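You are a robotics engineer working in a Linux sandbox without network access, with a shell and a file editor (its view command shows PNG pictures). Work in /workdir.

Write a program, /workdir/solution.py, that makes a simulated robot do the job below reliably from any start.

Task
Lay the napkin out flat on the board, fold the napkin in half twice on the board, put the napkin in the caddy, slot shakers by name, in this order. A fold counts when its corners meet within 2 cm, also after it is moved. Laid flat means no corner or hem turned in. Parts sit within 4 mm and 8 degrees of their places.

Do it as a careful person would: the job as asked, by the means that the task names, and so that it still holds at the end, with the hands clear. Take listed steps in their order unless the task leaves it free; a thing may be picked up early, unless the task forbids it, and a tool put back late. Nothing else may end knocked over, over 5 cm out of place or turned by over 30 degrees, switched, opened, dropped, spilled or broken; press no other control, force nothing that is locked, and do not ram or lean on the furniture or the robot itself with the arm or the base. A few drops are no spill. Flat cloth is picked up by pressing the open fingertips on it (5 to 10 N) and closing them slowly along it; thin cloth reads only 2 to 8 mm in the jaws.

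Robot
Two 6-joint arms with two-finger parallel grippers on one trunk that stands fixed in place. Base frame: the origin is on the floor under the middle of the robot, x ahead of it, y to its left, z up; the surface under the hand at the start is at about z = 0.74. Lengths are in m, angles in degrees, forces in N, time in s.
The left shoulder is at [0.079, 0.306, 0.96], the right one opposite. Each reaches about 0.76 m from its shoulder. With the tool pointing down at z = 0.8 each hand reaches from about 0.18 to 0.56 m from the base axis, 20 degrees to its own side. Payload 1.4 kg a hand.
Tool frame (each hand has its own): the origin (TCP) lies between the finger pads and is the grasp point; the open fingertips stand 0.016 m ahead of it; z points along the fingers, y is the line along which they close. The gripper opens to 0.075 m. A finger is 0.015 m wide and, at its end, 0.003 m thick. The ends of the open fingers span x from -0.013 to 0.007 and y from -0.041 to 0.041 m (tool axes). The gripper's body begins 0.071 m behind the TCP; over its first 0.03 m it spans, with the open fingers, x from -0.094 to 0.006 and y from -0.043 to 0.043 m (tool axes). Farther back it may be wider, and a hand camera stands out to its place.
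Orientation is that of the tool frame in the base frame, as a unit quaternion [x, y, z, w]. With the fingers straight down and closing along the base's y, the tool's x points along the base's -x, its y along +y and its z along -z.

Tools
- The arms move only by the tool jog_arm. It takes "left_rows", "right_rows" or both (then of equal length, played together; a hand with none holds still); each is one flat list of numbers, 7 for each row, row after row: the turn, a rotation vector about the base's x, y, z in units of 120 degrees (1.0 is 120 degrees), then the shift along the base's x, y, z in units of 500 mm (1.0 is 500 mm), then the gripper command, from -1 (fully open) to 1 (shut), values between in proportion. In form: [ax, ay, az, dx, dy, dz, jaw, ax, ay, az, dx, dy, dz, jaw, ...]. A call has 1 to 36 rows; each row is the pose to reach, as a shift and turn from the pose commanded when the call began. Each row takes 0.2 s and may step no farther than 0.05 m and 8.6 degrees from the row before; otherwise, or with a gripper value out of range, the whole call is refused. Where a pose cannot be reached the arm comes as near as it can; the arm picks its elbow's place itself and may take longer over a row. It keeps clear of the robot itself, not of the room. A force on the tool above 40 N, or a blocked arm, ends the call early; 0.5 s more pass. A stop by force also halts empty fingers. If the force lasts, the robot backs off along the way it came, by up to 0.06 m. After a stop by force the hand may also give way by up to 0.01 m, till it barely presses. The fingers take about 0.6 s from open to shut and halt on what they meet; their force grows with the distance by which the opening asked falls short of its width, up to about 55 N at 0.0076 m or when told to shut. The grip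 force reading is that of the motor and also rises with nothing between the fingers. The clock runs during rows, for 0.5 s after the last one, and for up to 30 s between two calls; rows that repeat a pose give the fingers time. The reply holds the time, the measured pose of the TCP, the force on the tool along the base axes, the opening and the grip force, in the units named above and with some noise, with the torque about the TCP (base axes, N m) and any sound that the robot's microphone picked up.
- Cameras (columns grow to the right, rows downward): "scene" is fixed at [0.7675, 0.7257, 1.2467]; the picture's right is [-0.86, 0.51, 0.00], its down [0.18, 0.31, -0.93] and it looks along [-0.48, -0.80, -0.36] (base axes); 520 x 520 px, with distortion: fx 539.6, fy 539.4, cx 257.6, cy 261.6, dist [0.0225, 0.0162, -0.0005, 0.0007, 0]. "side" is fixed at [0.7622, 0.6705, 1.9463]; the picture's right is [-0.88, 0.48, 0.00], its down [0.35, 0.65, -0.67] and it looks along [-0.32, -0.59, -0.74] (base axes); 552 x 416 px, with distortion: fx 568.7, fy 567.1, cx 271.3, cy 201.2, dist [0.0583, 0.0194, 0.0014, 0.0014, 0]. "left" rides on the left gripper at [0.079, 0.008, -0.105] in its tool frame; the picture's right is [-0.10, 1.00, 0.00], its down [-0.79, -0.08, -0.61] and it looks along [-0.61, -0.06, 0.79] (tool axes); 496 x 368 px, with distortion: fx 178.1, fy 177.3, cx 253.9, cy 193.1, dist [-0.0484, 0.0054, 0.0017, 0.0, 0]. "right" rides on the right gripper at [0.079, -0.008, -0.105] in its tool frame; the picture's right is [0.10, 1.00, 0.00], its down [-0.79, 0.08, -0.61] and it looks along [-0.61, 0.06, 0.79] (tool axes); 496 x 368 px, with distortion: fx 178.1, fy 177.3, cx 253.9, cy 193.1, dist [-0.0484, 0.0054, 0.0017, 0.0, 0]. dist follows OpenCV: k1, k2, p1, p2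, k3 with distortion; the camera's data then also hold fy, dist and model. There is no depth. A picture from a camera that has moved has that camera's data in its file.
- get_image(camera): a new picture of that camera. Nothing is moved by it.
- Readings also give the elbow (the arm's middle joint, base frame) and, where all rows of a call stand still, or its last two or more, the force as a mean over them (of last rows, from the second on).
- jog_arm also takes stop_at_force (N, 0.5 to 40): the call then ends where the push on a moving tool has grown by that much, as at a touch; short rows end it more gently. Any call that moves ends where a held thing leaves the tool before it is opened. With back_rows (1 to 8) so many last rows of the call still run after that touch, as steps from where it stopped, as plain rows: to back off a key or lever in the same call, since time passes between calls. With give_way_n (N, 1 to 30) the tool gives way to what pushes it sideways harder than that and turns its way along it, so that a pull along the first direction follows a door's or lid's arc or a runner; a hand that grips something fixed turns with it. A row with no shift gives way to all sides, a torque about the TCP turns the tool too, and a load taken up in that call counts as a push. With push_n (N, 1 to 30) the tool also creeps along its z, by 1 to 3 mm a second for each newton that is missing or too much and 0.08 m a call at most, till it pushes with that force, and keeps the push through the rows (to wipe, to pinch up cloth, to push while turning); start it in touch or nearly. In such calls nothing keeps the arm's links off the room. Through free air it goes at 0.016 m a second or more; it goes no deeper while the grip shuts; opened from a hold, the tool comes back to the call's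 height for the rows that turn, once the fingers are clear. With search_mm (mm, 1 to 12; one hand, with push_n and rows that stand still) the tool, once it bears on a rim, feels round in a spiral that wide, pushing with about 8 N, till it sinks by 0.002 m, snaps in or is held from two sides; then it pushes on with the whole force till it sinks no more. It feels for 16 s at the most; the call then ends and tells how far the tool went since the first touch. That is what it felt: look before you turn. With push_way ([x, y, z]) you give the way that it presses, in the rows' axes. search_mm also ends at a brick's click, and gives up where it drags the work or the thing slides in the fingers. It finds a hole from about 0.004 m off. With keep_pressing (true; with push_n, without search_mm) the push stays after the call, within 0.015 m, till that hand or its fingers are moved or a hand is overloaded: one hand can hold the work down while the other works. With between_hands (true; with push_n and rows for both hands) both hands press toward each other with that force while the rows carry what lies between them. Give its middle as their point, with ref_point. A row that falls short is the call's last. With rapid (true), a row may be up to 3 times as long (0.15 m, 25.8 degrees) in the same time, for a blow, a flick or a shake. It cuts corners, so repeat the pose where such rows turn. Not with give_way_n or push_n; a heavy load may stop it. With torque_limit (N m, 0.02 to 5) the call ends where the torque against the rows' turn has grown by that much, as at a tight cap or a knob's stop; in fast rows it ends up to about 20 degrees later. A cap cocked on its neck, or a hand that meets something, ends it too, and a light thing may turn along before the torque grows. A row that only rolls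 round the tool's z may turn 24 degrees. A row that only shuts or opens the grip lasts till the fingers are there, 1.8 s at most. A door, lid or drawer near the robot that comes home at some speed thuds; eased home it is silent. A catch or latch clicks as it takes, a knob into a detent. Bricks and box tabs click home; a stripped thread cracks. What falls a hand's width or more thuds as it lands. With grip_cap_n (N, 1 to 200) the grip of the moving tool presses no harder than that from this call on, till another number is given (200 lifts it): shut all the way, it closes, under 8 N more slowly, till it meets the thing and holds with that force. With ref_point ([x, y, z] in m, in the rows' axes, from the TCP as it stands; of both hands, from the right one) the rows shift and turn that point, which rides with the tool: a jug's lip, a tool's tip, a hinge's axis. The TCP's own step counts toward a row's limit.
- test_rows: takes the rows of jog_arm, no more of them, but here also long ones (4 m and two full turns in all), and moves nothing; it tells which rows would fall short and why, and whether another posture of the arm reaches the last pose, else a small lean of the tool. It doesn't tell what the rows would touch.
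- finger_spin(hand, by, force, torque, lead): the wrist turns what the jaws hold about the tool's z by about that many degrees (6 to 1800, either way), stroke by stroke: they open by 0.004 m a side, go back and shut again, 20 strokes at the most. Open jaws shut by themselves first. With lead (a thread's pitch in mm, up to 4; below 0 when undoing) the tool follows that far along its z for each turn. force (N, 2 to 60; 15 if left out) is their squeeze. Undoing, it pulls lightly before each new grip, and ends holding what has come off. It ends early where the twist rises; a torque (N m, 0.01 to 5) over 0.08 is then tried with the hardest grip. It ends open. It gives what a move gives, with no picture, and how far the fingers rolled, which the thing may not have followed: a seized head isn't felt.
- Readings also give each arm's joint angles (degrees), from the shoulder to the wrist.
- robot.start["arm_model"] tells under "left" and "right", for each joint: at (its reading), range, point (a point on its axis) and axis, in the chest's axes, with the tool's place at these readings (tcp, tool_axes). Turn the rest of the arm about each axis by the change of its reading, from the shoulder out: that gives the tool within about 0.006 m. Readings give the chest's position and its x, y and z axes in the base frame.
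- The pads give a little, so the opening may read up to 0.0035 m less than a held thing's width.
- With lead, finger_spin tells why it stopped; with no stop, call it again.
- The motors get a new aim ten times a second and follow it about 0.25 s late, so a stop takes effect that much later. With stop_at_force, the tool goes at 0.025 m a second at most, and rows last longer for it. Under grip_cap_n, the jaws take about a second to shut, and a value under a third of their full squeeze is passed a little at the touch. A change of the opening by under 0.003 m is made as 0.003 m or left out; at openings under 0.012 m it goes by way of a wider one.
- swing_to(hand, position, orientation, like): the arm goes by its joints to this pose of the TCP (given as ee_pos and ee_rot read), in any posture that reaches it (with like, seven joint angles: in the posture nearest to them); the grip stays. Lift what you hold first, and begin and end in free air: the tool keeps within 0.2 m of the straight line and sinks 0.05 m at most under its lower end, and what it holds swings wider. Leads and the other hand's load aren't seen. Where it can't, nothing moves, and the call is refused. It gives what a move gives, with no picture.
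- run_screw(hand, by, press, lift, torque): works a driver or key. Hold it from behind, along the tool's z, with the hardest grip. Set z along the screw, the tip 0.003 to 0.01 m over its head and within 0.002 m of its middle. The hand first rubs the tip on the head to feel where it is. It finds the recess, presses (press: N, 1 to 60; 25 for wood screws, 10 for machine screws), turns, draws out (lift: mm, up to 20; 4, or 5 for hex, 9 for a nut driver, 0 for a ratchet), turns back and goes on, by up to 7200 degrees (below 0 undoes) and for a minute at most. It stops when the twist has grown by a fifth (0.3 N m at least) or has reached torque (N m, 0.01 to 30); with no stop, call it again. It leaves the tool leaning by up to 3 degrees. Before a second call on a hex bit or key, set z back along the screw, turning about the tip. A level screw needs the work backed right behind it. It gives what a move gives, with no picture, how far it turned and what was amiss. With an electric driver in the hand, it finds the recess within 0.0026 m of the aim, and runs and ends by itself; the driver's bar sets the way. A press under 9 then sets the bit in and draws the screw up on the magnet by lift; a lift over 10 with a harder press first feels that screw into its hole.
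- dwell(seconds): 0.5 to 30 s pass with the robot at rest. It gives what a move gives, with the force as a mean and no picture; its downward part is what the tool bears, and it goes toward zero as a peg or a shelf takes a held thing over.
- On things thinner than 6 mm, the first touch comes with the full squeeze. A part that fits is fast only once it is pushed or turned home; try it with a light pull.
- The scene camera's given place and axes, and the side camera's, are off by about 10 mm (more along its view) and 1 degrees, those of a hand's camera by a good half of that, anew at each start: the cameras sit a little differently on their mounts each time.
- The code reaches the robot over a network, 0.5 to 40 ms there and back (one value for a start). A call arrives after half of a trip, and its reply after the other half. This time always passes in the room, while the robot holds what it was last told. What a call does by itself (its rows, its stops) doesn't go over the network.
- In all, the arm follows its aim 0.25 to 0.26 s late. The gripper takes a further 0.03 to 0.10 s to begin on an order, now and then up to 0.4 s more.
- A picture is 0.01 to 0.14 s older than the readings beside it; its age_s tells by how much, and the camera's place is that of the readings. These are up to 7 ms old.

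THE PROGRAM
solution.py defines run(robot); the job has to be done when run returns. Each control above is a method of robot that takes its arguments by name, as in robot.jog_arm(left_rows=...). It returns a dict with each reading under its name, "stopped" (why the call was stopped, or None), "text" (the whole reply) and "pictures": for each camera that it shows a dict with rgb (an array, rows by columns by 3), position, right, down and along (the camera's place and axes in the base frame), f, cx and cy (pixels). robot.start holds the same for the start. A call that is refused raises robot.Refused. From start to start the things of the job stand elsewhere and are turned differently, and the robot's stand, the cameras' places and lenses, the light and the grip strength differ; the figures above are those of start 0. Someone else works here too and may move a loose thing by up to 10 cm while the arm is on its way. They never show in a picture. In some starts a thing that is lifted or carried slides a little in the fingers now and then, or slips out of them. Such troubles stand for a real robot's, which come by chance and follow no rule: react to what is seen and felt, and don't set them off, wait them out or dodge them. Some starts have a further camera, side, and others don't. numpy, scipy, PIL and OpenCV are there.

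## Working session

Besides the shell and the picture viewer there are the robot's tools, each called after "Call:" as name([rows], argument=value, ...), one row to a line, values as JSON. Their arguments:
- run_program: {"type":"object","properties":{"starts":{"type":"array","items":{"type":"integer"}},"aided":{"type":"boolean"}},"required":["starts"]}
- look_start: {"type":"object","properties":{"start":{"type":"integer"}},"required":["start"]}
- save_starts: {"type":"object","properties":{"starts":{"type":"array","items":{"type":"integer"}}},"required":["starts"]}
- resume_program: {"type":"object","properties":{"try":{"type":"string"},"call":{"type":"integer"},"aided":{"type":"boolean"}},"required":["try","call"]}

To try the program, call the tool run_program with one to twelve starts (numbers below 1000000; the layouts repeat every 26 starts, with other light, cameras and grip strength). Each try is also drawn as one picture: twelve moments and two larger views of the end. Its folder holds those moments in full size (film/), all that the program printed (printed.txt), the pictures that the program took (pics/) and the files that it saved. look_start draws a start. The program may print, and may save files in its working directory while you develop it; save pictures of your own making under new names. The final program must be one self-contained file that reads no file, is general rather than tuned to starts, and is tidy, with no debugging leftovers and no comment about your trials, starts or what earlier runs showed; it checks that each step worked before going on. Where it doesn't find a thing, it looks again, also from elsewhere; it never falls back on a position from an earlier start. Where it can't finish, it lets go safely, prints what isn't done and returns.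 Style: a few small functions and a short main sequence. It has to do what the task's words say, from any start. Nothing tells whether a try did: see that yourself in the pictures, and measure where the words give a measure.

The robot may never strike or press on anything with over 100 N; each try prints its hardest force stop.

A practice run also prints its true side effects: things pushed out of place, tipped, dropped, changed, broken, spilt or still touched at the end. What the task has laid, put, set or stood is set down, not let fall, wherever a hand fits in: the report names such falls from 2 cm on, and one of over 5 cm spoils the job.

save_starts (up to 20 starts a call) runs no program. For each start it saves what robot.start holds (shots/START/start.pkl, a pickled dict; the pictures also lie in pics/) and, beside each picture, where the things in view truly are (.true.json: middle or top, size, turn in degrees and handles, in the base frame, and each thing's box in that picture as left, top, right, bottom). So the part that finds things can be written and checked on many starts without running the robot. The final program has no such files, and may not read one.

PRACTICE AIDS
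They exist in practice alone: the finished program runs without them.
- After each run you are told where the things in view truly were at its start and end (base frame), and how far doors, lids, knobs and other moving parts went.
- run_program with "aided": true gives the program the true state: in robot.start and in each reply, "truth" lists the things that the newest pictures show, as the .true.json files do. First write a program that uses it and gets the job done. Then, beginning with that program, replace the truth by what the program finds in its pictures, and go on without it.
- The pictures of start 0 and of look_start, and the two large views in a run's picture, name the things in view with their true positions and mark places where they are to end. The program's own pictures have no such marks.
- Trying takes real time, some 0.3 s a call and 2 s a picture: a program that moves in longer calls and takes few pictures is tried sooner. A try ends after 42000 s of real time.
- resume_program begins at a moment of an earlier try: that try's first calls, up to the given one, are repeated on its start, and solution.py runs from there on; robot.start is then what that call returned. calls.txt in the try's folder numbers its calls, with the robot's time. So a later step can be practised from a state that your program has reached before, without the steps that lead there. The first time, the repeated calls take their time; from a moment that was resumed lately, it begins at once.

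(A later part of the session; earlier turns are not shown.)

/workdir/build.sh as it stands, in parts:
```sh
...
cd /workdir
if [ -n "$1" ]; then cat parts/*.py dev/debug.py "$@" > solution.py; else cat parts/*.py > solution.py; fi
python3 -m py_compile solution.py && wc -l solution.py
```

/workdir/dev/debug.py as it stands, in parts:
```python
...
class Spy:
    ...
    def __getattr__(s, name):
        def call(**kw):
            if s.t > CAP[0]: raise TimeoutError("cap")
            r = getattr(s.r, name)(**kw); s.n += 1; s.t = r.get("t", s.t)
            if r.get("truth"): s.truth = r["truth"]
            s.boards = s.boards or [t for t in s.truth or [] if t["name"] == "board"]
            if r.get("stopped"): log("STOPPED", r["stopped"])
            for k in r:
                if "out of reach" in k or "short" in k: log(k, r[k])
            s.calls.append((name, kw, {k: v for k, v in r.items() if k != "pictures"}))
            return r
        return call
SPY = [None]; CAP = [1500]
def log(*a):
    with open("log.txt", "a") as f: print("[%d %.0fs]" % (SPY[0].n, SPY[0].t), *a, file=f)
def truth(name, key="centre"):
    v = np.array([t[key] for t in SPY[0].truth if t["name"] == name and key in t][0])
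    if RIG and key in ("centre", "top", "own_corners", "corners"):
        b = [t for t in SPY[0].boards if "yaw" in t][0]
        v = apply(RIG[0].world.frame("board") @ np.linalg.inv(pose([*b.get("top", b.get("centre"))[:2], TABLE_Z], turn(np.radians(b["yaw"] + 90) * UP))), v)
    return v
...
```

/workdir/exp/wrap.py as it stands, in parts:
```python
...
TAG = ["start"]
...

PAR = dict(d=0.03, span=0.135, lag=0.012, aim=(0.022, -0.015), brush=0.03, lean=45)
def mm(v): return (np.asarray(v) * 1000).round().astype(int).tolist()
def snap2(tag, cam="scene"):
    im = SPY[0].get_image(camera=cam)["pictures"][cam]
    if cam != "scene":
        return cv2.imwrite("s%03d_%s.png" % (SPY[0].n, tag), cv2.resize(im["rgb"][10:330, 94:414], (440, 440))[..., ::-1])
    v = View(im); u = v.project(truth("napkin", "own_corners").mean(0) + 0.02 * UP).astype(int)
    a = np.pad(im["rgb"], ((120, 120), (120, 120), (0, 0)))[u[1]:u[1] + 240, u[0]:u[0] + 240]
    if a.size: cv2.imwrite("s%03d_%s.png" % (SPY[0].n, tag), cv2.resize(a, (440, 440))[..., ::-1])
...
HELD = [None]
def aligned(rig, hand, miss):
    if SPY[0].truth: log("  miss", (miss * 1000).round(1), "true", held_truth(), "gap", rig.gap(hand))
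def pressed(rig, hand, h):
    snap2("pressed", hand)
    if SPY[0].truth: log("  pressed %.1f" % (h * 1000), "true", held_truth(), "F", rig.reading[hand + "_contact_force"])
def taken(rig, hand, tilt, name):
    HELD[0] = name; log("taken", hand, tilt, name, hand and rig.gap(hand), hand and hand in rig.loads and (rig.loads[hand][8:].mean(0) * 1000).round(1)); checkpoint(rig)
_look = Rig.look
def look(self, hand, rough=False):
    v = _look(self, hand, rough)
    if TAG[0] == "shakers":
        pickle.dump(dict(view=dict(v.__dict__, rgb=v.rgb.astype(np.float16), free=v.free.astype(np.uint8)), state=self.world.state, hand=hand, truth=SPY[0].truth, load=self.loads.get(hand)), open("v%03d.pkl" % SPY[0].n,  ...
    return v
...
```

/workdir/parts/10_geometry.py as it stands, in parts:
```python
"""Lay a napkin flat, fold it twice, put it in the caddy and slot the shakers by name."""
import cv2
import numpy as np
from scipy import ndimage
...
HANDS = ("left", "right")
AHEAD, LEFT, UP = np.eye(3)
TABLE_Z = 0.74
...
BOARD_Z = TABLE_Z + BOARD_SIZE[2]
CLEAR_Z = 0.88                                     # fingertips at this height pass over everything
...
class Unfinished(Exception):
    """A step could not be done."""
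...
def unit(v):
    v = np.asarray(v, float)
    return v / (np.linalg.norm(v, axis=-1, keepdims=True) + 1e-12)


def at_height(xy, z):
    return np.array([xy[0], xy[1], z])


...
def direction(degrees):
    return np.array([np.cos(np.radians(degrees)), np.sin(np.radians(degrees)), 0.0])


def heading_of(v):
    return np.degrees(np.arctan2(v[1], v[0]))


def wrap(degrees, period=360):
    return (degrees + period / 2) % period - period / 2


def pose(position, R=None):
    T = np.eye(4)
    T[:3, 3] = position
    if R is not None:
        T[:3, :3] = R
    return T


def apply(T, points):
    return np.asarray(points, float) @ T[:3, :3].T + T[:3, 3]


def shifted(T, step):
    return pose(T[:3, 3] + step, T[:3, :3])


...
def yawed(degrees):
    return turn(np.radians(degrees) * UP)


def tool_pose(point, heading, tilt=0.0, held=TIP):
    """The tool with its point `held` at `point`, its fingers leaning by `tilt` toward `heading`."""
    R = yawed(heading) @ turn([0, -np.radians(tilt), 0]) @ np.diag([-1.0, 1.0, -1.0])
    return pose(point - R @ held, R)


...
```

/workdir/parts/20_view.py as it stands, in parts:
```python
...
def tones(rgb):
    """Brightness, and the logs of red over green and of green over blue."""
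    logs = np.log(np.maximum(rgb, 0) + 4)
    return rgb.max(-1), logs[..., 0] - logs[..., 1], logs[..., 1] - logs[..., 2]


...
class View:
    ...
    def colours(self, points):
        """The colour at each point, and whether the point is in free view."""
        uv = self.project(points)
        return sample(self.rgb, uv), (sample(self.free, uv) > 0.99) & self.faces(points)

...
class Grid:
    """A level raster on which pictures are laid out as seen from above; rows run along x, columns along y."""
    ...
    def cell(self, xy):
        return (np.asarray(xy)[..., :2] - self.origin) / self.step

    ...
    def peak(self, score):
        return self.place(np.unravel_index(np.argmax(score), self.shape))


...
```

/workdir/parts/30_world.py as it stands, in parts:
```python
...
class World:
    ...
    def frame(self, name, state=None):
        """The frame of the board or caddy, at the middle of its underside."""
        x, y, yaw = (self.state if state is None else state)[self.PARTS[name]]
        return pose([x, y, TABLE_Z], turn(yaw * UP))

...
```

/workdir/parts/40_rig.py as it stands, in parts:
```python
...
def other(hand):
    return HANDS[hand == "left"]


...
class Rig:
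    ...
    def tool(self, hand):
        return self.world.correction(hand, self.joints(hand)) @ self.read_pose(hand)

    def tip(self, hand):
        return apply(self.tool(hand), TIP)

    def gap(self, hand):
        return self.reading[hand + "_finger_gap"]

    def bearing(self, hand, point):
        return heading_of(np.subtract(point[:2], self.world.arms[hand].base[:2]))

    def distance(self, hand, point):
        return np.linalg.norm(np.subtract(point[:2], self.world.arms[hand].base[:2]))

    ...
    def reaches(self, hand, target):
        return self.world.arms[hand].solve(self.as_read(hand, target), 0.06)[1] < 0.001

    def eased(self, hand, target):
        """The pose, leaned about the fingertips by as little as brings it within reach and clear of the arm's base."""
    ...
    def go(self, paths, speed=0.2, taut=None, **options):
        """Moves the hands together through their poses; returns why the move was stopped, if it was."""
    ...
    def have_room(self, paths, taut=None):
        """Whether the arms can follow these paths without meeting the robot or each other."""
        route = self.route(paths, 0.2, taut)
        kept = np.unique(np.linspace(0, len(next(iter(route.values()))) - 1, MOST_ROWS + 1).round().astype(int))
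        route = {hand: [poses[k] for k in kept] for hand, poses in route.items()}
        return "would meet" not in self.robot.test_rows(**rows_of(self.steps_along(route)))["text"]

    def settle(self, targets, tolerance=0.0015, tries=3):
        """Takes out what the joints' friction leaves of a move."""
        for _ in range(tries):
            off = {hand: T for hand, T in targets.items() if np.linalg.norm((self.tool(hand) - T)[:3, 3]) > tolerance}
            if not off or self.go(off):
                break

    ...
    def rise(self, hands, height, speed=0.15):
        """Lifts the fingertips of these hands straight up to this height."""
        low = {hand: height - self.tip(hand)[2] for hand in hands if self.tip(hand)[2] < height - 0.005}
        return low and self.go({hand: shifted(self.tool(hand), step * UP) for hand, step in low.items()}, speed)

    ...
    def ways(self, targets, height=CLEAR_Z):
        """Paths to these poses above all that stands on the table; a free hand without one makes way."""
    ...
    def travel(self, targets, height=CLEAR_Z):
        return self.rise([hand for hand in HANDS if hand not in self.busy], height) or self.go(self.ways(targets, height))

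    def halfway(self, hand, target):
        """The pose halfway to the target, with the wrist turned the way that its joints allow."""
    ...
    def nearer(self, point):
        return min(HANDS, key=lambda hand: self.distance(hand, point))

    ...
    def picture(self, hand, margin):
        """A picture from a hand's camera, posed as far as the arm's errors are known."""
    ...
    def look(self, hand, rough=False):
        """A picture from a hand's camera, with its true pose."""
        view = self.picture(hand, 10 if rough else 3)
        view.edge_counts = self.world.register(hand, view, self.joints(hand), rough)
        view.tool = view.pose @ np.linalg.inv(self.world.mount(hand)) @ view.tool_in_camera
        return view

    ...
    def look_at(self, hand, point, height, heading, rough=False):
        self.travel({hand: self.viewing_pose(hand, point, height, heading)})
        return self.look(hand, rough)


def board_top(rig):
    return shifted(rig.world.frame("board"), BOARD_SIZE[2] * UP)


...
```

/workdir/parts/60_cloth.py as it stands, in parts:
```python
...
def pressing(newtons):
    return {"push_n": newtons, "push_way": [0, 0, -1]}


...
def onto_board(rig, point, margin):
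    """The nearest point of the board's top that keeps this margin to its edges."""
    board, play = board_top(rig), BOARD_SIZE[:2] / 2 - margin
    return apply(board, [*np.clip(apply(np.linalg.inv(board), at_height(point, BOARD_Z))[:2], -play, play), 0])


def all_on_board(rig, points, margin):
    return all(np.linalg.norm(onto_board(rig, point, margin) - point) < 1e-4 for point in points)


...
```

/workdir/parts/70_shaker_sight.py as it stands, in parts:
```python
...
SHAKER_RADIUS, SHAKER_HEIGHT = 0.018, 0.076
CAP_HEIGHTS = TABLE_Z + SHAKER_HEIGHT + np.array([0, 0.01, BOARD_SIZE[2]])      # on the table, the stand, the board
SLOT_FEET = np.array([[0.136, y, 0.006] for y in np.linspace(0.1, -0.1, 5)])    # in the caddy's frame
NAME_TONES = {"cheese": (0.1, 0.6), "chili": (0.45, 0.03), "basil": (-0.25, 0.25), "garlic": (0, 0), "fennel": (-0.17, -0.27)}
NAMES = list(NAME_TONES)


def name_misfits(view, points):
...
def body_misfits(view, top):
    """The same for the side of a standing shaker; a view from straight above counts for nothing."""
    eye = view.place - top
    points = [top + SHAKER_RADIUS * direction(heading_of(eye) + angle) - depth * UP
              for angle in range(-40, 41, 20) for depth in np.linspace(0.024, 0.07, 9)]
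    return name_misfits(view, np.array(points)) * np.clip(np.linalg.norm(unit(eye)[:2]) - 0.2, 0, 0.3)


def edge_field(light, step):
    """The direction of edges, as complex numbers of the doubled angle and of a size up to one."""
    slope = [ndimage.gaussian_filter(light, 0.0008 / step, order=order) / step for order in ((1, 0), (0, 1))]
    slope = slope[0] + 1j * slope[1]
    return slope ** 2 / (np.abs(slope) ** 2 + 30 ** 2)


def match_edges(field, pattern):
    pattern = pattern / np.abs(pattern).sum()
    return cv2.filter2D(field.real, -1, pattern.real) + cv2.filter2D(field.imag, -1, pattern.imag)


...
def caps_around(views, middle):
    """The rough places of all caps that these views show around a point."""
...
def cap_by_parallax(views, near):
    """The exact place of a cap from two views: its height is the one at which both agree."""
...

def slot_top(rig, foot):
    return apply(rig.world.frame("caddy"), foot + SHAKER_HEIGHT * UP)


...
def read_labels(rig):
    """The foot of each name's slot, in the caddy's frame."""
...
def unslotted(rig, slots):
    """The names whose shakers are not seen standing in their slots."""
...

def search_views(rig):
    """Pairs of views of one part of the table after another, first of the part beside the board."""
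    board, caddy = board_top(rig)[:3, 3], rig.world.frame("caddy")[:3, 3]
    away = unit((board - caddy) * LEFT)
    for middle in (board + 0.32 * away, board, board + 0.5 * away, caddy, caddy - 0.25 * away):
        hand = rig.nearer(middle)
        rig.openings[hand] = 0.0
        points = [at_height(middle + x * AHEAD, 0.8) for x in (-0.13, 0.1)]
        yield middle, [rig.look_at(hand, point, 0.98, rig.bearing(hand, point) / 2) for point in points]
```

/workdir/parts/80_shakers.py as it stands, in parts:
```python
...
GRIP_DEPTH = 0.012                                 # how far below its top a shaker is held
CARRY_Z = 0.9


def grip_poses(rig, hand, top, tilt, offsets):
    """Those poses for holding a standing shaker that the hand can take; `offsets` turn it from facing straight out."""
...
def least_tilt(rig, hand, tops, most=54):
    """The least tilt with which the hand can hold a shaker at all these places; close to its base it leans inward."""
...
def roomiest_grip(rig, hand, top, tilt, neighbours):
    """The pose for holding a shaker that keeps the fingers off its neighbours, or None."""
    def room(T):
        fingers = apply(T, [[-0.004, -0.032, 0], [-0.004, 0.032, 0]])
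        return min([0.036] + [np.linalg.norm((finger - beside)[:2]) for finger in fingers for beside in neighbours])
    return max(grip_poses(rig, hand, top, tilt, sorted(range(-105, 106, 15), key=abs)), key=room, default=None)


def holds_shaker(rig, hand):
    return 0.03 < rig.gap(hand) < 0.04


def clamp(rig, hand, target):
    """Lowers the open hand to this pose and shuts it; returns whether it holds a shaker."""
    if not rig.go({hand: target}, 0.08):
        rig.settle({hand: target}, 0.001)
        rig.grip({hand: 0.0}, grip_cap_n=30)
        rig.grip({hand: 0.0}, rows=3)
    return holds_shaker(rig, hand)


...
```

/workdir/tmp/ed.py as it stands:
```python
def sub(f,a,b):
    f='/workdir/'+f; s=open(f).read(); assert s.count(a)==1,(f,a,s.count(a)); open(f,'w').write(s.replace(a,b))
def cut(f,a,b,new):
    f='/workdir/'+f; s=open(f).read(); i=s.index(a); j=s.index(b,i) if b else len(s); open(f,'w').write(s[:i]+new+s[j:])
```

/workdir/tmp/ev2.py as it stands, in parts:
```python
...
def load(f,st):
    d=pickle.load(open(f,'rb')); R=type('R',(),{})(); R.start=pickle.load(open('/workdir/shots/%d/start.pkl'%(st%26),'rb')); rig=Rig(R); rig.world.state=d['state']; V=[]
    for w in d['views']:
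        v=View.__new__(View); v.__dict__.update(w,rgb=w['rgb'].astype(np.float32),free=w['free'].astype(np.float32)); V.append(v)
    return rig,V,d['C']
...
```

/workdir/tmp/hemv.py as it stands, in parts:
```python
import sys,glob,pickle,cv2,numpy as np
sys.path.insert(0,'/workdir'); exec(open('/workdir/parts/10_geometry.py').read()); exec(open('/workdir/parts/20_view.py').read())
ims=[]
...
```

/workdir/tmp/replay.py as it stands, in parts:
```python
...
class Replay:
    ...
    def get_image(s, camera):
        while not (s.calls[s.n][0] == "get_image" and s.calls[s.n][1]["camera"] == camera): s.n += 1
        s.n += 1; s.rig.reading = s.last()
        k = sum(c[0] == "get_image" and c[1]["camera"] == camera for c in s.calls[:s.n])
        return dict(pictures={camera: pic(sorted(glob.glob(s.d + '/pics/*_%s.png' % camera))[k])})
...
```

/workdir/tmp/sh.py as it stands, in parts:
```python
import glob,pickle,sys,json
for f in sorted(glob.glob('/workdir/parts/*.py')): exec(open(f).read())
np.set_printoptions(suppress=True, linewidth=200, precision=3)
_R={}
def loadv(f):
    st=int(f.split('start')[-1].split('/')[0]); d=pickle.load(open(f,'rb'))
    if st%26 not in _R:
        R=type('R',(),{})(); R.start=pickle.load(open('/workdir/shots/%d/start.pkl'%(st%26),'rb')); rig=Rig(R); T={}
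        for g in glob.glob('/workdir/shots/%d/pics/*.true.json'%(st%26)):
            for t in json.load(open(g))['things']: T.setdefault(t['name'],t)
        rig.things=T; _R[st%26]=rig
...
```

```bash
cd /workdir; python3 - <<'EOF'
exec(open('/workdir/tmp/ed.py').read())
sub('parts/40_rig.py','''        return self.rise([hand for hand in HANDS if hand not in self.busy], height) or self.go(self.ways(targets, height))
''','''        self.rise([hand for hand in HANDS if hand not in self.busy], height)
        return self.go(self.ways(targets, height))
''')
sub('parts/10_geometry.py','''import cv2
''','''from collections import namedtuple

import cv2
''')
f='parts/70_shaker_sight.py'
sub(f,'np.linspace(0.1, -0.1, 5)])    # in','np.linspace(0.098, -0.098, 5)])    # in')
sub(f,'''NAMES = list(NAME_TONES)
''','''NAMES = list(NAME_TONES)
Shaker = namedtuple("Shaker", "top axis names")    # the middle of its cap, the way from foot to cap, the names it may have
''')
sub(f,'''    """The same for the side of a standing shaker; a view from straight above counts for nothing."""''','''    """The same for the label of a standing shaker; a view from straight above counts for nothing."""''')
sub(f,'np.linspace(0.024, 0.07, 9)','np.linspace(0.022, 0.048, 9)')
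cut(f,'def search_views(rig):',None,'''def search_views(rig, first):
    """Pairs of views of one part of the table after another, beginning with these."""
    board, caddy = board_top(rig)[:3, 3], rig.world.frame("caddy")[:3, 3]
    away = unit((board - caddy) * LEFT)
    for middle in (*first, board + 0.32 * away, board, board + 0.5 * away, caddy, caddy - 0.25 * away):
        hand = rig.nearer(middle)
        rig.openings[hand] = 0.0
        points = [at_height([np.clip(middle[0], 0.36, 0.52) + x, middle[1]], 0.8) for x in (-0.13, 0.1)]
        yield middle, [rig.look_at(hand, point, 0.98, rig.bearing(hand, point) / 2) for point in points]


def is_on_board(rig, shaker):
    return all_on_board(rig, [at_height(shaker.top - SHAKER_HEIGHT / 2 * shaker.axis, BOARD_Z)], -0.01)


def find_shakers(rig, slots, waiting, first):
    """Shakers that are yet to be slotted: those on the board first, then the nearest."""
    for middle, views in search_views(rig, first):
        tops = caps_around(views, middle)
        filled = [slot_top(rig, foot) for name, foot in slots.items() if name not in waiting]
        found = [Shaker(top, UP, waiting) for top in tops if all(np.linalg.norm(top - done) > 0.025 for done in filled)]
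        if len(found) < len(waiting):
            found += lying_around(rig, views, middle, waiting, [shaker.top for shaker in found])
        if found:
            return sorted(found, key=lambda shaker: (not is_on_board(rig, shaker), rig.distance(rig.nearer(middle), shaker.top)))
    return []
''')
f='parts/80_shakers.py'
sub(f,'''CARRY_Z = 0.9
''','''CARRY_Z = 0.9
# Where a shaker is tried in its slot, ahead of the hand and to its left, till it sinks in.
TRIALS = np.array([[1, 0, 0], [5, 0, 0], [-3, 0, 0], [1, 3.5, 0], [1, -3.5, 0]]) / 1000
''')
cut(f,'def clamp(rig',None,'''def clamp(rig, hand):
    """Shuts the hand; returns whether it holds a shaker, and takes it away again if not."""
    rig.grip({hand: 0.0}, grip_cap_n=PAR["grip"])
    rig.grip({hand: 0.0}, rows=3)
    if not holds_shaker(rig, hand):
        release(rig, hand, 0.058)
    return holds_shaker(rig, hand)


def release(rig, hand, opening=0.044):
    rig.loads.pop(hand, None)
    rig.grip({hand: opening})
    rig.grip({hand: opening}, rows=2)
    rig.rise([hand], CLEAR_Z, 0.08)


def note_load(rig, hand, shaker):
    """Notes where the held shaker is in the hand; the jaws have centred it between them."""
    top = apply(np.linalg.inv(rig.tool(hand)), shaker.top) * [1, 0, 1]
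    axis = unit(shaker.axis @ rig.tool(hand)[:3, :3] * [1, 0, 1])
    ring = [SHAKER_RADIUS * (np.cos(a) * LEFT + np.sin(a) * np.cross(axis, LEFT)) for a in np.arange(8) * np.pi / 4]
    rig.loads[hand] = np.r_[top - SHAKER_HEIGHT * axis + ring, top + ring]


def take_standing(rig, hand, shaker, target):
    """Looks closely at a standing shaker and grips it; returns it with its name, or None if it is not in the hand."""
    above = shifted(target, 0.055 * UP)
    aside = 0.08 * above[:3, 1] * np.sign(above[:3, 1] @ (AHEAD / 2 - shaker.top))
    rig.openings[hand] = 0.058
    rig.travel({hand: shifted(above, aside + 0.02 * UP)})
    views = [rig.look(hand)]
    rig.go({hand: above})
    views.append(rig.look(hand))
    top = cap_by_parallax(views, shaker.top)
    if top is None:
        return None
    misfits = dict(zip(NAMES, sum(body_misfits(view, top) for view in views)))
    top += (rig.tool(hand) - views[1].tool)[:3, 3]
    target = shifted(target, top - shaker.top)
    if rig.go({hand: shifted(target, 0.035 * UP)}, 0.1) or rig.go({hand: target}, 0.08):
        return None
    rig.settle({hand: target}, 0.001)
    shaker = Shaker(top, UP, [min(shaker.names, key=misfits.get)])
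    if not clamp(rig, hand):
        return None
    note_load(rig, hand, shaker)
    return shaker


def take_lying(rig, hand, shaker, target):
    """Lets the open fingers down on both sides of a lying shaker and shuts them; returns whether it is in the hand."""
    above = {hand: shifted(target, 0.04 * UP)}
    rig.openings[hand] = 0.06
    if rig.travel(above):
        return False
    rig.settle(above, 0.002)
    rig.grip({hand: 0.06}, rows=16, **pressing(3)); probe_shaker(rig, hand, "down")
    if not clamp(rig, hand):
        return False
    note_load(rig, hand, shaker); probe_shaker(rig, hand, "clamped")
    return True


def held_foot(rig, hand, tool):
    return apply(tool, rig.loads[hand][:8].mean(0))


def carry(rig, hand, target, height):
    """Carries the held shaker to this pose but for a little height; returns whether it got there."""
    return not (rig.rise([hand], CARRY_Z) or rig.travel({hand: shifted(target, (height + 0.02) * UP)}, CARRY_Z) or
                rig.go({hand: shifted(target, height * UP)}, 0.08)) and holds_shaker(rig, hand)


def set_down(rig, hand, target):
    """Puts the held shaker on the board; returns whether it stayed in the hand so far."""
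    for _ in range(3):
        if carry(rig, hand, target, 0.01) or not holds_shaker(rig, hand):
            break
    held = holds_shaker(rig, hand); probe_shaker(rig, hand, "over")
    if held:
        rig.grip({hand: 0.0}, rows=8, **pressing(3))
    release(rig, hand); probe_shaker(rig, hand, "set")
    return held


def centre_over(rig, hand, foot):
    """Steers the held shaker over this point of the caddy by sight, only ever downward; returns whether nothing stopped it."""
    for step, height in enumerate((0.04, 0.034, 0.031, 0.031, 0.031, 0.031)):
        seen = held_foot(rig, hand, rig.look(hand).tool)
        miss = apply(rig.world.frame("caddy"), foot + height * UP) - seen; aligned(rig, hand, miss)
        if step >= 2 and np.linalg.norm(miss[:2]) < 0.0011:
            break
        gain = 0.9 if np.linalg.norm(miss[:2]) > 0.004 else 0.65
        if rig.go({hand: [shifted(rig.tool(hand), np.r_[gain * miss[:2], 0.8 * min(miss[2], 0)])] * 3}, 0.05):
            return False
    return True


def insert(rig, hand, target, foot):
    """Brings the held shaker over its slot and lets it sink in; returns whether it is seated."""
    def height():
        return held_foot(rig, hand, rig.tool(hand))[2] - TABLE_Z - foot[2]

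    if not carry(rig, hand, target, 0.05):
        return False
    for trial in TRIALS @ yawed(heading_of(-target[:3, 0])).T:
        if not centre_over(rig, hand, foot + trial):
            break
        rig.grip({hand: 0.0}, rows=13, **pressing(4)); pressed(rig, hand, height())
        if 0.005 < height() < 0.019:
            rig.grip({hand: 0.0}, rows=8, **pressing(5)); pressed(rig, hand, height())
        if height() < 0.016:
            return holds_shaker(rig, hand)
        rig.go({hand: shifted(rig.tool(hand), 0.022 * UP)}, 0.08)
    return False


def relay_top(rig):
    """The place on the board where one hand leaves a shaker for the other."""
    return onto_board(rig, (0.38, 0), 0.06) + SHAKER_HEIGHT * UP


def plan_grip(rig, top, goal, neighbours):
    """The hand, tilt and pose for taking a standing shaker to its slot, or else to the board."""
    most = 27 if neighbours else 54
    plans = [(hand, place, most) for place, nearest in ((goal, goal), (relay_top(rig), top))
             for hand in sorted(HANDS, key=lambda hand: rig.distance(hand, nearest))]
    for hand, place, most in plans + [(rig.nearer(top), relay_top(rig), 54)]:
        tilt = least_tilt(rig, hand, [top, place], most)
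        target = None if tilt is None else roomiest_grip(rig, hand, top, tilt, neighbours)
        if target is not None and rig.have_room(rig.ways({hand: target})):
            return hand, tilt, target
        log("  no plan", hand, tilt)
    return None, None, None


def move_standing(rig, shaker, neighbours, slots):
    """Takes a standing shaker to its slot, or to the board if no hand reaches both; returns it as it is left."""
    goals = [slot_top(rig, slots[name]) for name in shaker.names]
    hand, tilt, target = plan_grip(rig, shaker.top, max(goals, key=lambda goal: rig.distance(rig.nearer(goal), goal)), neighbours)
    shaker = hand and take_standing(rig, hand, shaker, target); taken(rig, hand, tilt, shaker and shaker.names[0])
    if not shaker:
        return None
    foot = slots[shaker.names[0]]
    goal = slot_top(rig, foot)
    target = roomiest_grip(rig, hand, goal, tilt, [goal + 0.049 * LEFT, goal - 0.049 * LEFT])
    if target is not None and insert(rig, hand, target, foot):
        release(rig, hand)
        return shaker._replace(top=slot_top(rig, foot))
    target = roomiest_grip(rig, hand, relay_top(rig), tilt, neighbours)
    return shaker._replace(top=relay_top(rig)) if set_down(rig, hand, target) else None


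def uprighting(rig, shaker):
    """The hand that can stand up a shaker where it lies, with its poses for gripping it and for setting it down."""
    grip, heading = shaker.top - 0.018 * shaker.axis, heading_of(shaker.axis)
    ends = [at_height(grip + reach * shaker.axis, BOARD_Z) for reach in (-0.1, 0.1)]
    poses = [tool_pose(at_height(grip, BOARD_Z + z), heading, tilt, held=np.zeros(3))
             for z, tilt in ((SHAKER_RADIUS, -35), (SHAKER_HEIGHT - 0.018, 55))]
    if all_on_board(rig, ends, 0.02) and min(end[0] for end in ends) > 0.26:
        for hand in sorted(HANDS, key=lambda hand: rig.distance(hand, grip)):
            if all(rig.reaches(hand, shifted(T, z * UP)) for T in poses for z in (0, 0.05)):
                return hand, *poses
    return None


def lay_ready(rig, shaker):
    """Takes a lying shaker to the board and lays it so that a hand can stand it up; returns it as it is left."""
    middle = shaker.top - SHAKER_HEIGHT / 2 * shaker.axis
    hand, place = rig.nearer(middle), onto_board(rig, (0.38, 0), np.array([0.08, 0.14])) + SHAKER_RADIUS * UP
    heading = rig.bearing(hand, middle) + wrap(heading_of(shaker.axis) - rig.bearing(hand, middle), 180)
    grip = rig.eased(hand, tool_pose(middle, heading, held=np.zeros(3)))
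    for heading in (90, -90, 60, -60, 120, -120, 30, -30, 150, -150):
        laid = shaker._replace(top=place + SHAKER_HEIGHT / 2 * direction(heading), axis=direction(heading))
        target = rig.eased(hand, tool_pose(place, heading + heading_of(-grip[:3, 0]) - heading_of(shaker.axis), held=np.zeros(3)))
        if rig.reaches(hand, target) and uprighting(rig, laid):
            log("lay", hand, heading)
            return laid if take_lying(rig, hand, shaker, grip) and set_down(rig, hand, target) else None
    return None


def move_lying(rig, shaker):
    """Stands a lying shaker up, or lays it ready for that; returns it as it is left."""
    shaker = see_lying(rig, shaker)
    plan = shaker and uprighting(rig, shaker)
    if not plan:
        return shaker and lay_ready(rig, shaker)
    hand, grip, target = plan; log("upright", hand)
    if take_lying(rig, hand, shaker, grip) and set_down(rig, hand, target):
        return Shaker(at_height(target[:3, 3], CAP_HEIGHTS[2]), UP, shaker.names)
    return None


def bring_home(rig, shaker, neighbours, slots):
    """Moves a shaker on till it is in its slot; returns its name, or None if it went astray."""
    for _ in range(6):
        shaker = move_standing(rig, shaker, neighbours, slots) if shaker.axis[2] else move_lying(rig, shaker)
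        if not shaker:
            break
        if np.linalg.norm(shaker.top - slot_top(rig, slots[shaker.names[0]])) < 0.01:
            return shaker.names[0]
    return None


def slot_shakers(rig):
    slots, waiting, astray = read_labels(rig), list(NAMES), []
    for _ in range(7):
        found, astray = find_shakers(rig, slots, waiting, astray), []; log("found", [(mm(s.top), s.axis[2]) for s in found])
        for k, shaker in enumerate(found):
            name = waiting and bring_home(rig, shaker._replace(names=waiting), [beside.top for beside in found[k + 1:]], slots)
            waiting = [other for other in waiting if other != name]
            if not name:
                astray = [at_height(min(map(rig.tip, HANDS), key=UP.dot), BOARD_Z)]; log("astray", mm(astray[0]))
                if all_on_board(rig, astray, -0.02):
                    break
        if not found or not waiting:
            waiting = unslotted(rig, slots); log("unslotted", waiting)
            if not found or not waiting:
                break
    if waiting:
        raise Unfinished("not in their slots: " + ", ".join(waiting))
''')
EOF
grep -n "def least_tilt" -A12 parts/80_shakers.py | head -20
```

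```text
17:def least_tilt(rig, hand, tops, most=54):
18-    """The least tilt with which the hand can hold a shaker at all these places; close to its base it leans inward."""
19-    distances = [rig.distance(hand, top) for top in tops]
20-    if min(distances) < 0.215:
21-        tilts, offsets = range(0, -31, -6), (0, 105, -105)
22-    else:
23-        tilts, offsets = range(3 * max(int((max(distances) - 0.52) / 0.012), 0), most + 1, 3), (0,)
24-    return next((tilt for tilt in tilts if all(grip_poses(rig, hand, top, tilt, offsets) for top in tops)), None)
25-
26-
27-def roomiest_grip(rig, hand, top, tilt, neighbours):
28-    """The pose for holding a shaker that keeps the fingers off its neighbours, or None."""
29-    def room(T):
```

```bash
cd /workdir; python3 - <<'EOF'
exec(open('/workdir/tmp/ed.py').read())
f='parts/70_shaker_sight.py'
sub(f,'''def edge_field(light''','''def names_for(views, top, names):
    """These names, the likeliest for a standing shaker first."""
    return sorted(names, key=dict(zip(NAMES, sum(body_misfits(view, top) for view in views))).get)


def edge_field(light''')
sub(f,'''        return any(cap is not None and np.linalg.norm(cap - top) < 0.008 for cap in caps) and \\
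            NAMES[sum(body_misfits(view, top) for view in views).argmin()] == name
''','''        return any(cap is not None and np.linalg.norm(cap - top) < 0.008 for cap in caps) and names_for(views, top, NAMES)[0] == name
''')
sub(f,'''        found = [Shaker(top, UP, waiting) for top in tops if all(np.linalg.norm(top - done) > 0.025 for done in filled)]
''','''        found = [Shaker(top, UP, names_for(views, top, waiting)) for top in tops
                 if all(np.linalg.norm(top - done) > 0.025 for done in filled)]
''')
f='parts/80_shakers.py'
sub(f,'''    misfits = dict(zip(NAMES, sum(body_misfits(view, top) for view in views)))
''','''    names = names_for(views, top, shaker.names)[:1]
''')
sub(f,'Shaker(top, UP, [min(shaker.names, key=misfits.get)])','Shaker(top, UP, names)')
sub(f,'''    return not (rig.rise([hand], CARRY_Z) or rig.travel({hand: shifted(target, (height + 0.02) * UP)}, CARRY_Z) or
                rig.go({hand: shifted(target, height * UP)}, 0.08)) and holds_shaker(rig, hand)
''','''    if not holds_shaker(rig, hand) or rig.rise([hand], CARRY_Z):
        return False
    return not (rig.travel({hand: shifted(target, (height + 0.02) * UP)}, CARRY_Z) or
                rig.go({hand: shifted(target, height * UP)}, 0.08)) and holds_shaker(rig, hand)
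''')
sub(f,'''        if carry(rig, hand, target, 0.01) or not holds_shaker(rig, hand):
''','''        if carry(rig, hand, target, 0.01):
''')
cut(f,'    goals = [slot_top','def uprighting','''    hand, tilt, grip = plan_grip(rig, shaker.top, slot_top(rig, slots[shaker.names[0]]), neighbours)
    shaker = hand and take_standing(rig, hand, shaker, grip); taken(rig, hand, tilt, shaker and shaker.names[0])
    if not shaker:
        return None
    foot, grip = slots[shaker.names[0]], rig.tool(hand)
    goal = slot_top(rig, foot)
    target = roomiest_grip(rig, hand, goal, tilt, [goal + 0.049 * LEFT, goal - 0.049 * LEFT])
    if target is not None and insert(rig, hand, target, foot):
        release(rig, hand)
        return shaker._replace(top=slot_top(rig, foot))
    target = roomiest_grip(rig, hand, relay_top(rig), tilt, neighbours)
    if target is not None:
        shaker, grip = shaker._replace(top=relay_top(rig)), target
    return shaker if set_down(rig, hand, grip) else None


''')
sub(f,'''        target = rig.eased(hand, tool_pose(place, heading + heading_of(-grip[:3, 0]) - heading_of(shaker.axis), held=np.zeros(3)))
''','''        target = rig.eased(hand, pose(place, yawed(heading - heading_of(shaker.axis))) @ shifted(grip, -middle))
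''')
sub(f,'''            name = waiting and bring_home(rig, shaker._replace(names=waiting), [beside.top for beside in found[k + 1:]], slots)
''','''            shaker = shaker._replace(names=[name for name in shaker.names if name in waiting])
            name = shaker.names and bring_home(rig, shaker, [beside.top for beside in found[k + 1:]], slots)
''')
sub('dev/debug.py','''            if s.t > CAP[0]: raise TimeoutError("cap")
''','''            if s.t > CAP[0] or time.time() > WALL[0]: raise TimeoutError("cap")
''')
sub('dev/debug.py','SPY = [None]; CAP = [1500]','SPY = [None]; CAP = [1500]; WALL = [time.time() + 1e5]')
sub('exp/wrap.py','''    v = _look(self, hand, rough)
''','''    v = _look(self, hand, rough)
    if any(n > 25 and f < 0.3 * n for f, n in v.edge_counts.values()): log("few edges", {k: (int(a), int(b)) for k, (a, b) in v.edge_counts.items()})
''')
sub('exp/wrap.py','brush=0.03, lean=45)','brush=0.03, lean=45, grip=30)')
EOF
cat > exp/s1.py <<'EOF'
fold_experiment = experiment
def true_shakers():
    SPY[0].get_image(camera="scene"); out = {}
    for cam in (None, "side"):
        if cam:
            if cam not in SPY[0].start["pictures"]: break
            SPY[0].get_image(camera=cam)
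        for t in SPY[0].truth:
            if t["name"].endswith("shaker"): out[t["name"].split()[0]] = dict(t, c=truth(t["name"]))
    return out
def probe_shaker(rig, hand, tag):
    if HELD[0] and SPY[0].truth and TAG[1:]:
        snap2("q" + tag, hand); t = [t for t in SPY[0].truth if t["name"].startswith(HELD[0])]
        if t: log("  " + tag, HELD[0], mm(apply(np.linalg.inv(rig.tool(hand)), truth(t[0]["name"]))), "z", t[0]["centre"][2], "tilt", t[0].get("tilt"), "tip", mm(rig.tip(hand)), "gap", rig.gap(hand), rig.reading[hand + "_contact_force"])
def as_lying(rig, name, t):
    c = truth(t["name"]); log("  lying truth", name, t)
    axis = direction(t["yaw"] + YAW[0]); return Shaker(c + 0.038 * axis, axis, [name])
YAW = [0]
def lying_around(rig, views, middle, names, standing):
    T = {t["name"].split()[0]: t for t in SPY[0].truth if t["name"].endswith("shaker")}
    return [as_lying(rig, n, T[n]) for n in names if n in T and T[n].get("tilt", 0) > 60 and all(np.linalg.norm((truth(T[n]["name"]) - s)[:2]) > 0.08 for s in standing)]
def see_lying(rig, shaker):
    middle = shaker.top - 0.038 * shaker.axis; hand = rig.nearer(middle); HELD[0] = shaker.names[0]; TAG[1:] = [1]
    rig.look_at(hand, middle, 0.9, rig.bearing(hand, middle) / 2)
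    t = [t for t in SPY[0].truth if t["name"].startswith(HELD[0])]
    return as_lying(rig, HELD[0], t[0]) if t and t[0]["tilt"] > 60 else None
EOF
python3 - <<'EOF'
import glob,json
for f in glob.glob('/workdir/shots/15/pics/*.true.json'):
    for t in json.load(open(f))['things']:
        if 'chili' in t['name']: print(t)
exec(open('/workdir/tmp/sh.py').read())
for st,n in ((10,513),(13,426),(13,428),(2,357),(2,406),(9,562),(9,690),(7,594),(14,412),(10,439)):
    rig,v,S,d=loadv('/workdir/runs/094_start%d/v%03d.pkl'%(st,n))
    print(st,n,[(k,t['yaw'],t['tilt'],[x for x in t if x not in ('name','centre','size','yaw','tilt','c','foot_top_z')]) for k,t in S.items() if t['tilt']>60])
EOF
```

```text
{'name': 'chili shaker', 'centre': [0.318, 0.313, 0.758], 'size': [0.036, 0.036, 0.076], 'yaw': 96.0, 'tilt': 90, 'foot_top_z': [0.733, 0.783], 'box': [299, 115, 324, 129]}
{'name': 'chili shaker', 'centre': [0.318, 0.313, 0.758], 'size': [0.036, 0.036, 0.076], 'yaw': 96.0, 'tilt': 90, 'foot_top_z': [0.733, 0.783], 'box': [293, 359, 348, 396]}
{'name': 'chili shaker', 'centre': [0.318, 0.313, 0.758], 'size': [0.036, 0.036, 0.076], 'yaw': 96.0, 'tilt': 90, 'foot_top_z': [0.733, 0.783], 'box': [401, 139, 441, 178]}
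{'name': 'chili shaker', 'centre': [0.318, 0.313, 0.758], 'size': [0.036, 0.036, 0.076], 'yaw': 96.0, 'tilt': 90, 'foot_top_z': [0.733, 0.783], 'box': [162, 137, 192, 175]}
10 513 [('basil', -143.0, 90, []), ('fennel', 41.0, 120, [])]
13 426 [('basil', -113.0, 90, []), ('garlic', -31.0, 90, [])]
13 428 [('basil', -113.0, 90, []), ('garlic', -31.0, 90, [])]
2 357 [('basil', 73.0, 90, []), ('garlic', -18.0, 90, [])]Traceback (most recent call last):
  File "<stdin>", line 7, in <module>
  File "<string>", line 6, in loadv
FileNotFoundError: [Errno 2] No such file or directory: '/workdir/runs/094_start2/v406.pkl'
```

```bash
cd /workdir; python3 - <<'EOF'
exec(open('/workdir/tmp/ed.py').read())
f='parts/70_shaker_sight.py'
sub(f,'''def slot_top(rig, foot):''','''def lying_scores(view, grid, z, name, headings):
    """How much each place looks like the middle of this shaker lying with its cap toward each heading, up to one."""
    rgb, seen = grid.picture(view, z)
    red, yellow = tones(rgb)[1:]
    alike = seen * np.exp(-((red - NAME_TONES[name][0]) ** 2 + (yellow - NAME_TONES[name][1]) ** 2) / 0.25 ** 2)
    light = np.log(rgb + 8)
    edges = sum(edge_field(light[..., k], grid.step) for k in range(3)) / 3 * ndimage.binary_erosion(seen, iterations=3)
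    shiny = np.abs(light[..., 1] - ndimage.gaussian_filter(light[..., 1], 0.005 / grid.step))
    metal = np.minimum(shiny / 0.15, 1) * np.exp(-(red ** 2 + yellow ** 2) / 0.3 ** 2)
    scores = []
    for heading in np.radians(headings):
        spoke = Grid((0, 0), (0.096, 0.096), grid.step).xy @ [1, 1j] * np.exp(-1j * heading)
        along, across = spoke.real, np.abs(spoke.imag)
        body, cap = (across < 0.014) & (along > -0.034) & (along < 0.018), (across < 0.014) & (along > 0.026) & (along < 0.038)
        sides = -np.exp(2j * heading - ((across - 0.019) / 0.003) ** 2) * (np.abs(along) < 0.034)
        ends = np.exp(2j * heading - ((np.abs(along) - 0.04) / 0.004) ** 2) * (across < 0.012)
        terms = (cv2.filter2D(alike, -1, body / body.sum()), cv2.filter2D(metal, -1, cap / cap.sum()),
                 match_edges(edges, sides * (spoke.imag > 0)), match_edges(edges, sides * (spoke.imag < 0)),
                 match_edges(edges, ends * (along < 0)), match_edges(edges, ends * (along > 0)))
        scores.append(np.prod(np.maximum(terms, 0.02) ** np.array([2, 1, 1, 1, 0.5, 0.5])[:, None, None], axis=0) ** (1 / 6))
    return np.array(scores)


def slot_top(rig, foot):''')
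EOF
cat > tmp/ly.py <<'EOF'
exec(open('/workdir/tmp/sh.py').read())
import time
ims=[]; cnt={}; H=np.arange(0,360,15); t0=time.time()
for f in sorted(glob.glob('/workdir/runs/%s_start*/v*.pkl'%sys.argv[1])):
    rig,v,S,d=loadv(f)
    for n,t in S.items():
        if t.get('tilt',0)<80 or t['c'][2]<0.7: continue
        c=t['c']; ray=v.place-c
        if not v.colours(c+np.array([[.04,0,0],[-.04,0,0],[0,.04,0],[0,-.04,0]]))[1].all() or unit(ray)[2]<0.72: continue
        key=(f.split('/')[3],n,tuple((c[:2]*30).round())); cnt[key]=cnt.get(key,0)+1
        if cnt[key]>3: continue
        g=Grid(c,(0.4,0.4),0.002); s=lying_scores(v,g,0.768,n,H); best=s.max(0)
        p=v.place+(c-v.place)*(0.768-v.place[2])/(c[2]-v.place[2]); near=np.linalg.norm(g.xy-p[:2],axis=-1)
        q=g.peak(best*(near<0.02)); h=H[s[(slice(None),)+tuple(np.round(g.cell(q)).astype(int))].argmax()]; w=g.peak(best*(near>0.035))
        print(key[0][9:],f[-7:-4],n,'z%d'%(c[2]*1000),'steep %.2f'%unit(ray)[2],'true %.2f other %.2f'%((best*(near<0.02)).max(),(best*(near>0.035)).max()),'err',((q-p[:2])*1000).round(),'yaw',wrap(h-t['yaw']-90,180))
        g2=Grid(p,(0.3,0.3),0.002); im=np.clip(g2.picture(v,0.768)[0]*1.2,0,255).astype(np.uint8)[...,::-1].copy()
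        P=lambda x: tuple(int(k) for k in g2.cell(x)[::-1])
        cv2.line(im,P(q),P(q+0.038*direction(h)[:2]),(255,0,255),1); cv2.circle(im,P(w),3,(0,255,255),1); ims.append(im[::-1,::-1])
while len(ims)%9: ims.append(ims[0]*0)
cv2.imwrite('/workdir/tmp/m.png',np.vstack([np.hstack(ims[i:i+9]) for i in range(0,len(ims),9)])); print(time.time()-t0)
EOF
python3 tmp/ly.py 094
```

```text
10 439 fennel z773 steep 0.81 true 0.31 other 0.23 err [ 5. -6.] yaw -26.0
10 441 fennel z773 steep 0.92 true 0.28 other 0.29 err [-2.  4.] yaw -26.0
10 443 fennel z773 steep 0.98 true 0.29 other 0.25 err [-1.  5.] yaw -26.0
10 513 basil z758 steep 0.84 true 0.36 other 0.20 err [ 2. -3.] yaw -7.0
10 521 basil z758 steep 0.75 true 0.36 other 0.21 err [-5. 10.] yaw 8.0
13 426 basil z780 steep 0.72 true 0.30 other 0.21 err [13. -4.] yaw -7.0
13 426 garlic z780 steep 0.76 true 0.33 other 0.46 err [4. 7.] yaw 1.0
13 428 basil z780 steep 0.77 true 0.27 other 0.23 err [18. -7.] yaw 8.0
13 428 garlic z780 steep 0.72 true 0.39 other 0.39 err [ 8. 13.] yaw 1.0
13 431 garlic z780 steep 0.79 true 0.35 other 0.45 err [-1. -1.] yaw 1.0
13 433 basil z780 steep 0.73 true 0.31 other 0.27 err [ 5. -3.] yaw 8.0
14 410 chili z784 steep 0.75 true 0.24 other 0.29 err [-11.   0.] yaw 16.0
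14 410 garlic z780 steep 0.87 true 0.44 other 0.41 err [ 2. -2.] yaw -8.0
14 412 chili z784 steep 0.85 true 0.23 other 0.26 err [9. 4.] yaw -14.0
14 412 garlic z780 steep 0.88 true 0.45 other 0.34 err [2. 3.] yaw 7.0
14 438 chili z783 steep 0.74 true 0.22 other 0.26 err [-1.  0.] yaw 2.0
14 438 garlic z780 steep 0.86 true 0.42 other 0.50 err [-4.  3.] yaw -9.0
14 466 fennel z780 steep 0.86 true 0.30 other 0.29 err [-7. -5.] yaw 20.0
14 468 fennel z780 steep 0.96 true 0.29 other 0.27 err [-8.  1.] yaw 5.0
14 531 cheese z758 steep 0.76 true 0.54 other 0.37 err [  5. -10.] yaw -1.0
14 531 fennel z780 steep 0.79 true 0.37 other 0.27 err [ 7. -4.] yaw 5.0
14 539 cheese z758 steep 0.82 true 0.40 other 0.29 err [6. 8.] yaw -16.0
2 357 basil z768 steep 0.88 true 0.29 other 0.20 err [6. 4.] yaw 2.0
2 407 basil z768 steep 0.88 true 0.30 other 0.20 err [4. 2.] yaw 2.0
2 409 garlic z780 steep 0.96 true 0.50 other 0.35 err [ 1. -2.] yaw 3.0
2 413 basil z768 steep 0.72 true 0.30 other 0.23 err [10.  2.] yaw 2.0
7 594 cheese z780 steep 0.73 true 0.29 other 0.15 err [9. 4.] yaw 19.0
7 727 cheese z780 steep 0.73 true 0.29 other 0.15 err [9. 4.] yaw 19.0
7 863 cheese z780 steep 0.73 true 0.30 other 0.17 err [9. 4.] yaw 19.0
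9 562 fennel z758 steep 0.82 true 0.37 other 0.32 err [ 3. -7.] yaw 3.0
9 600 fennel z758 steep 0.86 true 0.40 other 0.31 err [10. -3.] yaw 2.0
9 643 fennel z758 steep 0.86 true 0.39 other 0.28 err [10. -3.] yaw 2.0
9 670 basil z758 steep 0.90 true 0.25 other 0.18 err [ 2. -1.] yaw -3.0
9 672 basil z758 steep 0.90 true 0.24 other 0.19 err [ 2. -1.] yaw -3.0
9 680 basil z758 steep 0.89 true 0.26 other 0.23 err [ 0. -3.] yaw -3.0
9 690 cheese z758 steep 0.81 true 0.42 other 0.24 err [10.  1.] yaw -10.0
9 690 fennel z758 steep 0.84 true 0.37 other 0.29 err [ 8. -1.] yaw -12.0
9 692 cheese z758 steep 0.76 true 0.39 other 0.26 err [7. 1.] yaw -10.0
9 692 fennel z758 steep 0.88 true 0.40 other 0.25 err [ 7. -4.] yaw 3.0
19.97697138786316
```

```bash
cd /workdir; cat > tmp/ly2.py <<'EOF'
exec(open('/workdir/tmp/sh.py').read())
R={}
for f in sorted(glob.glob('/workdir/runs/094_start*/v*.pkl'))[::2]:
    rig,v,S,d=loadv(f)
    for n,t in S.items():
        c=t['c']
        if c[2]<0.7: continue
        if t.get('tilt',0)>80:
            a=direction(t['yaw']+90); P=[c+s*a+0.018*unit(np.cross(a,np.cross(v.place-c,a))+k*0.15*np.cross(a,UP)) for s in np.linspace(-0.018,0.018,7) for k in (-1,0,1)]; kind='lying'
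        else: continue
        rgb,seen=v.colours(np.array(P))
        if seen.all(): R.setdefault((n,kind),[]).append(np.median(tones(rgb),axis=1))
    B=board_top(rig)
    for n,P in (('board',apply(B,[[x,y,0] for x in (-.15,0,.15) for y in (-.15,0,.15)])),('table',apply(B,[[x,y,-0.022] for x in (.22,.25) for y in (-.15,0,.15,.3)]))):
        rgb,seen=v.colours(P)
        if seen.mean()>0.7: R.setdefault((n,''),[]).append(np.median(tones(rgb[seen]),axis=1))
for k,x in R.items(): print(k,len(x),np.percentile(x,[5,50,95],axis=0).T.round(2).tolist())
EOF
python3 tmp/ly2.py
```

```text
('table', '') 141 [[123.94, 155.9, 186.79], [-0.01, 0.0, 0.08], [-0.01, 0.01, 0.16]]
('board', '') 96 [[121.34, 157.84, 196.5], [0.18, 0.19, 0.22], [0.32, 0.36, 0.39]]
('fennel', 'lying') 24 [[56.88, 90.22, 125.36], [-0.32, -0.25, -0.2], [-0.45, -0.39, -0.34]]
('basil', 'lying') 20 [[64.93, 105.73, 136.97], [-0.4, -0.29, -0.24], [0.26, 0.33, 0.48]]
('garlic', 'lying') 46 [[109.51, 158.39, 194.39], [-0.02, -0.01, 0.02], [-0.02, -0.0, 0.03]]
('chili', 'lying') 3 [[93.9, 95.96, 101.72], [1.01, 1.04, 1.08], [0.15, 0.16, 0.17]]
('cheese', 'lying') 11 [[145.56, 155.68, 199.9], [0.09, 0.11, 0.16], [0.59, 0.67, 0.78]]
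```

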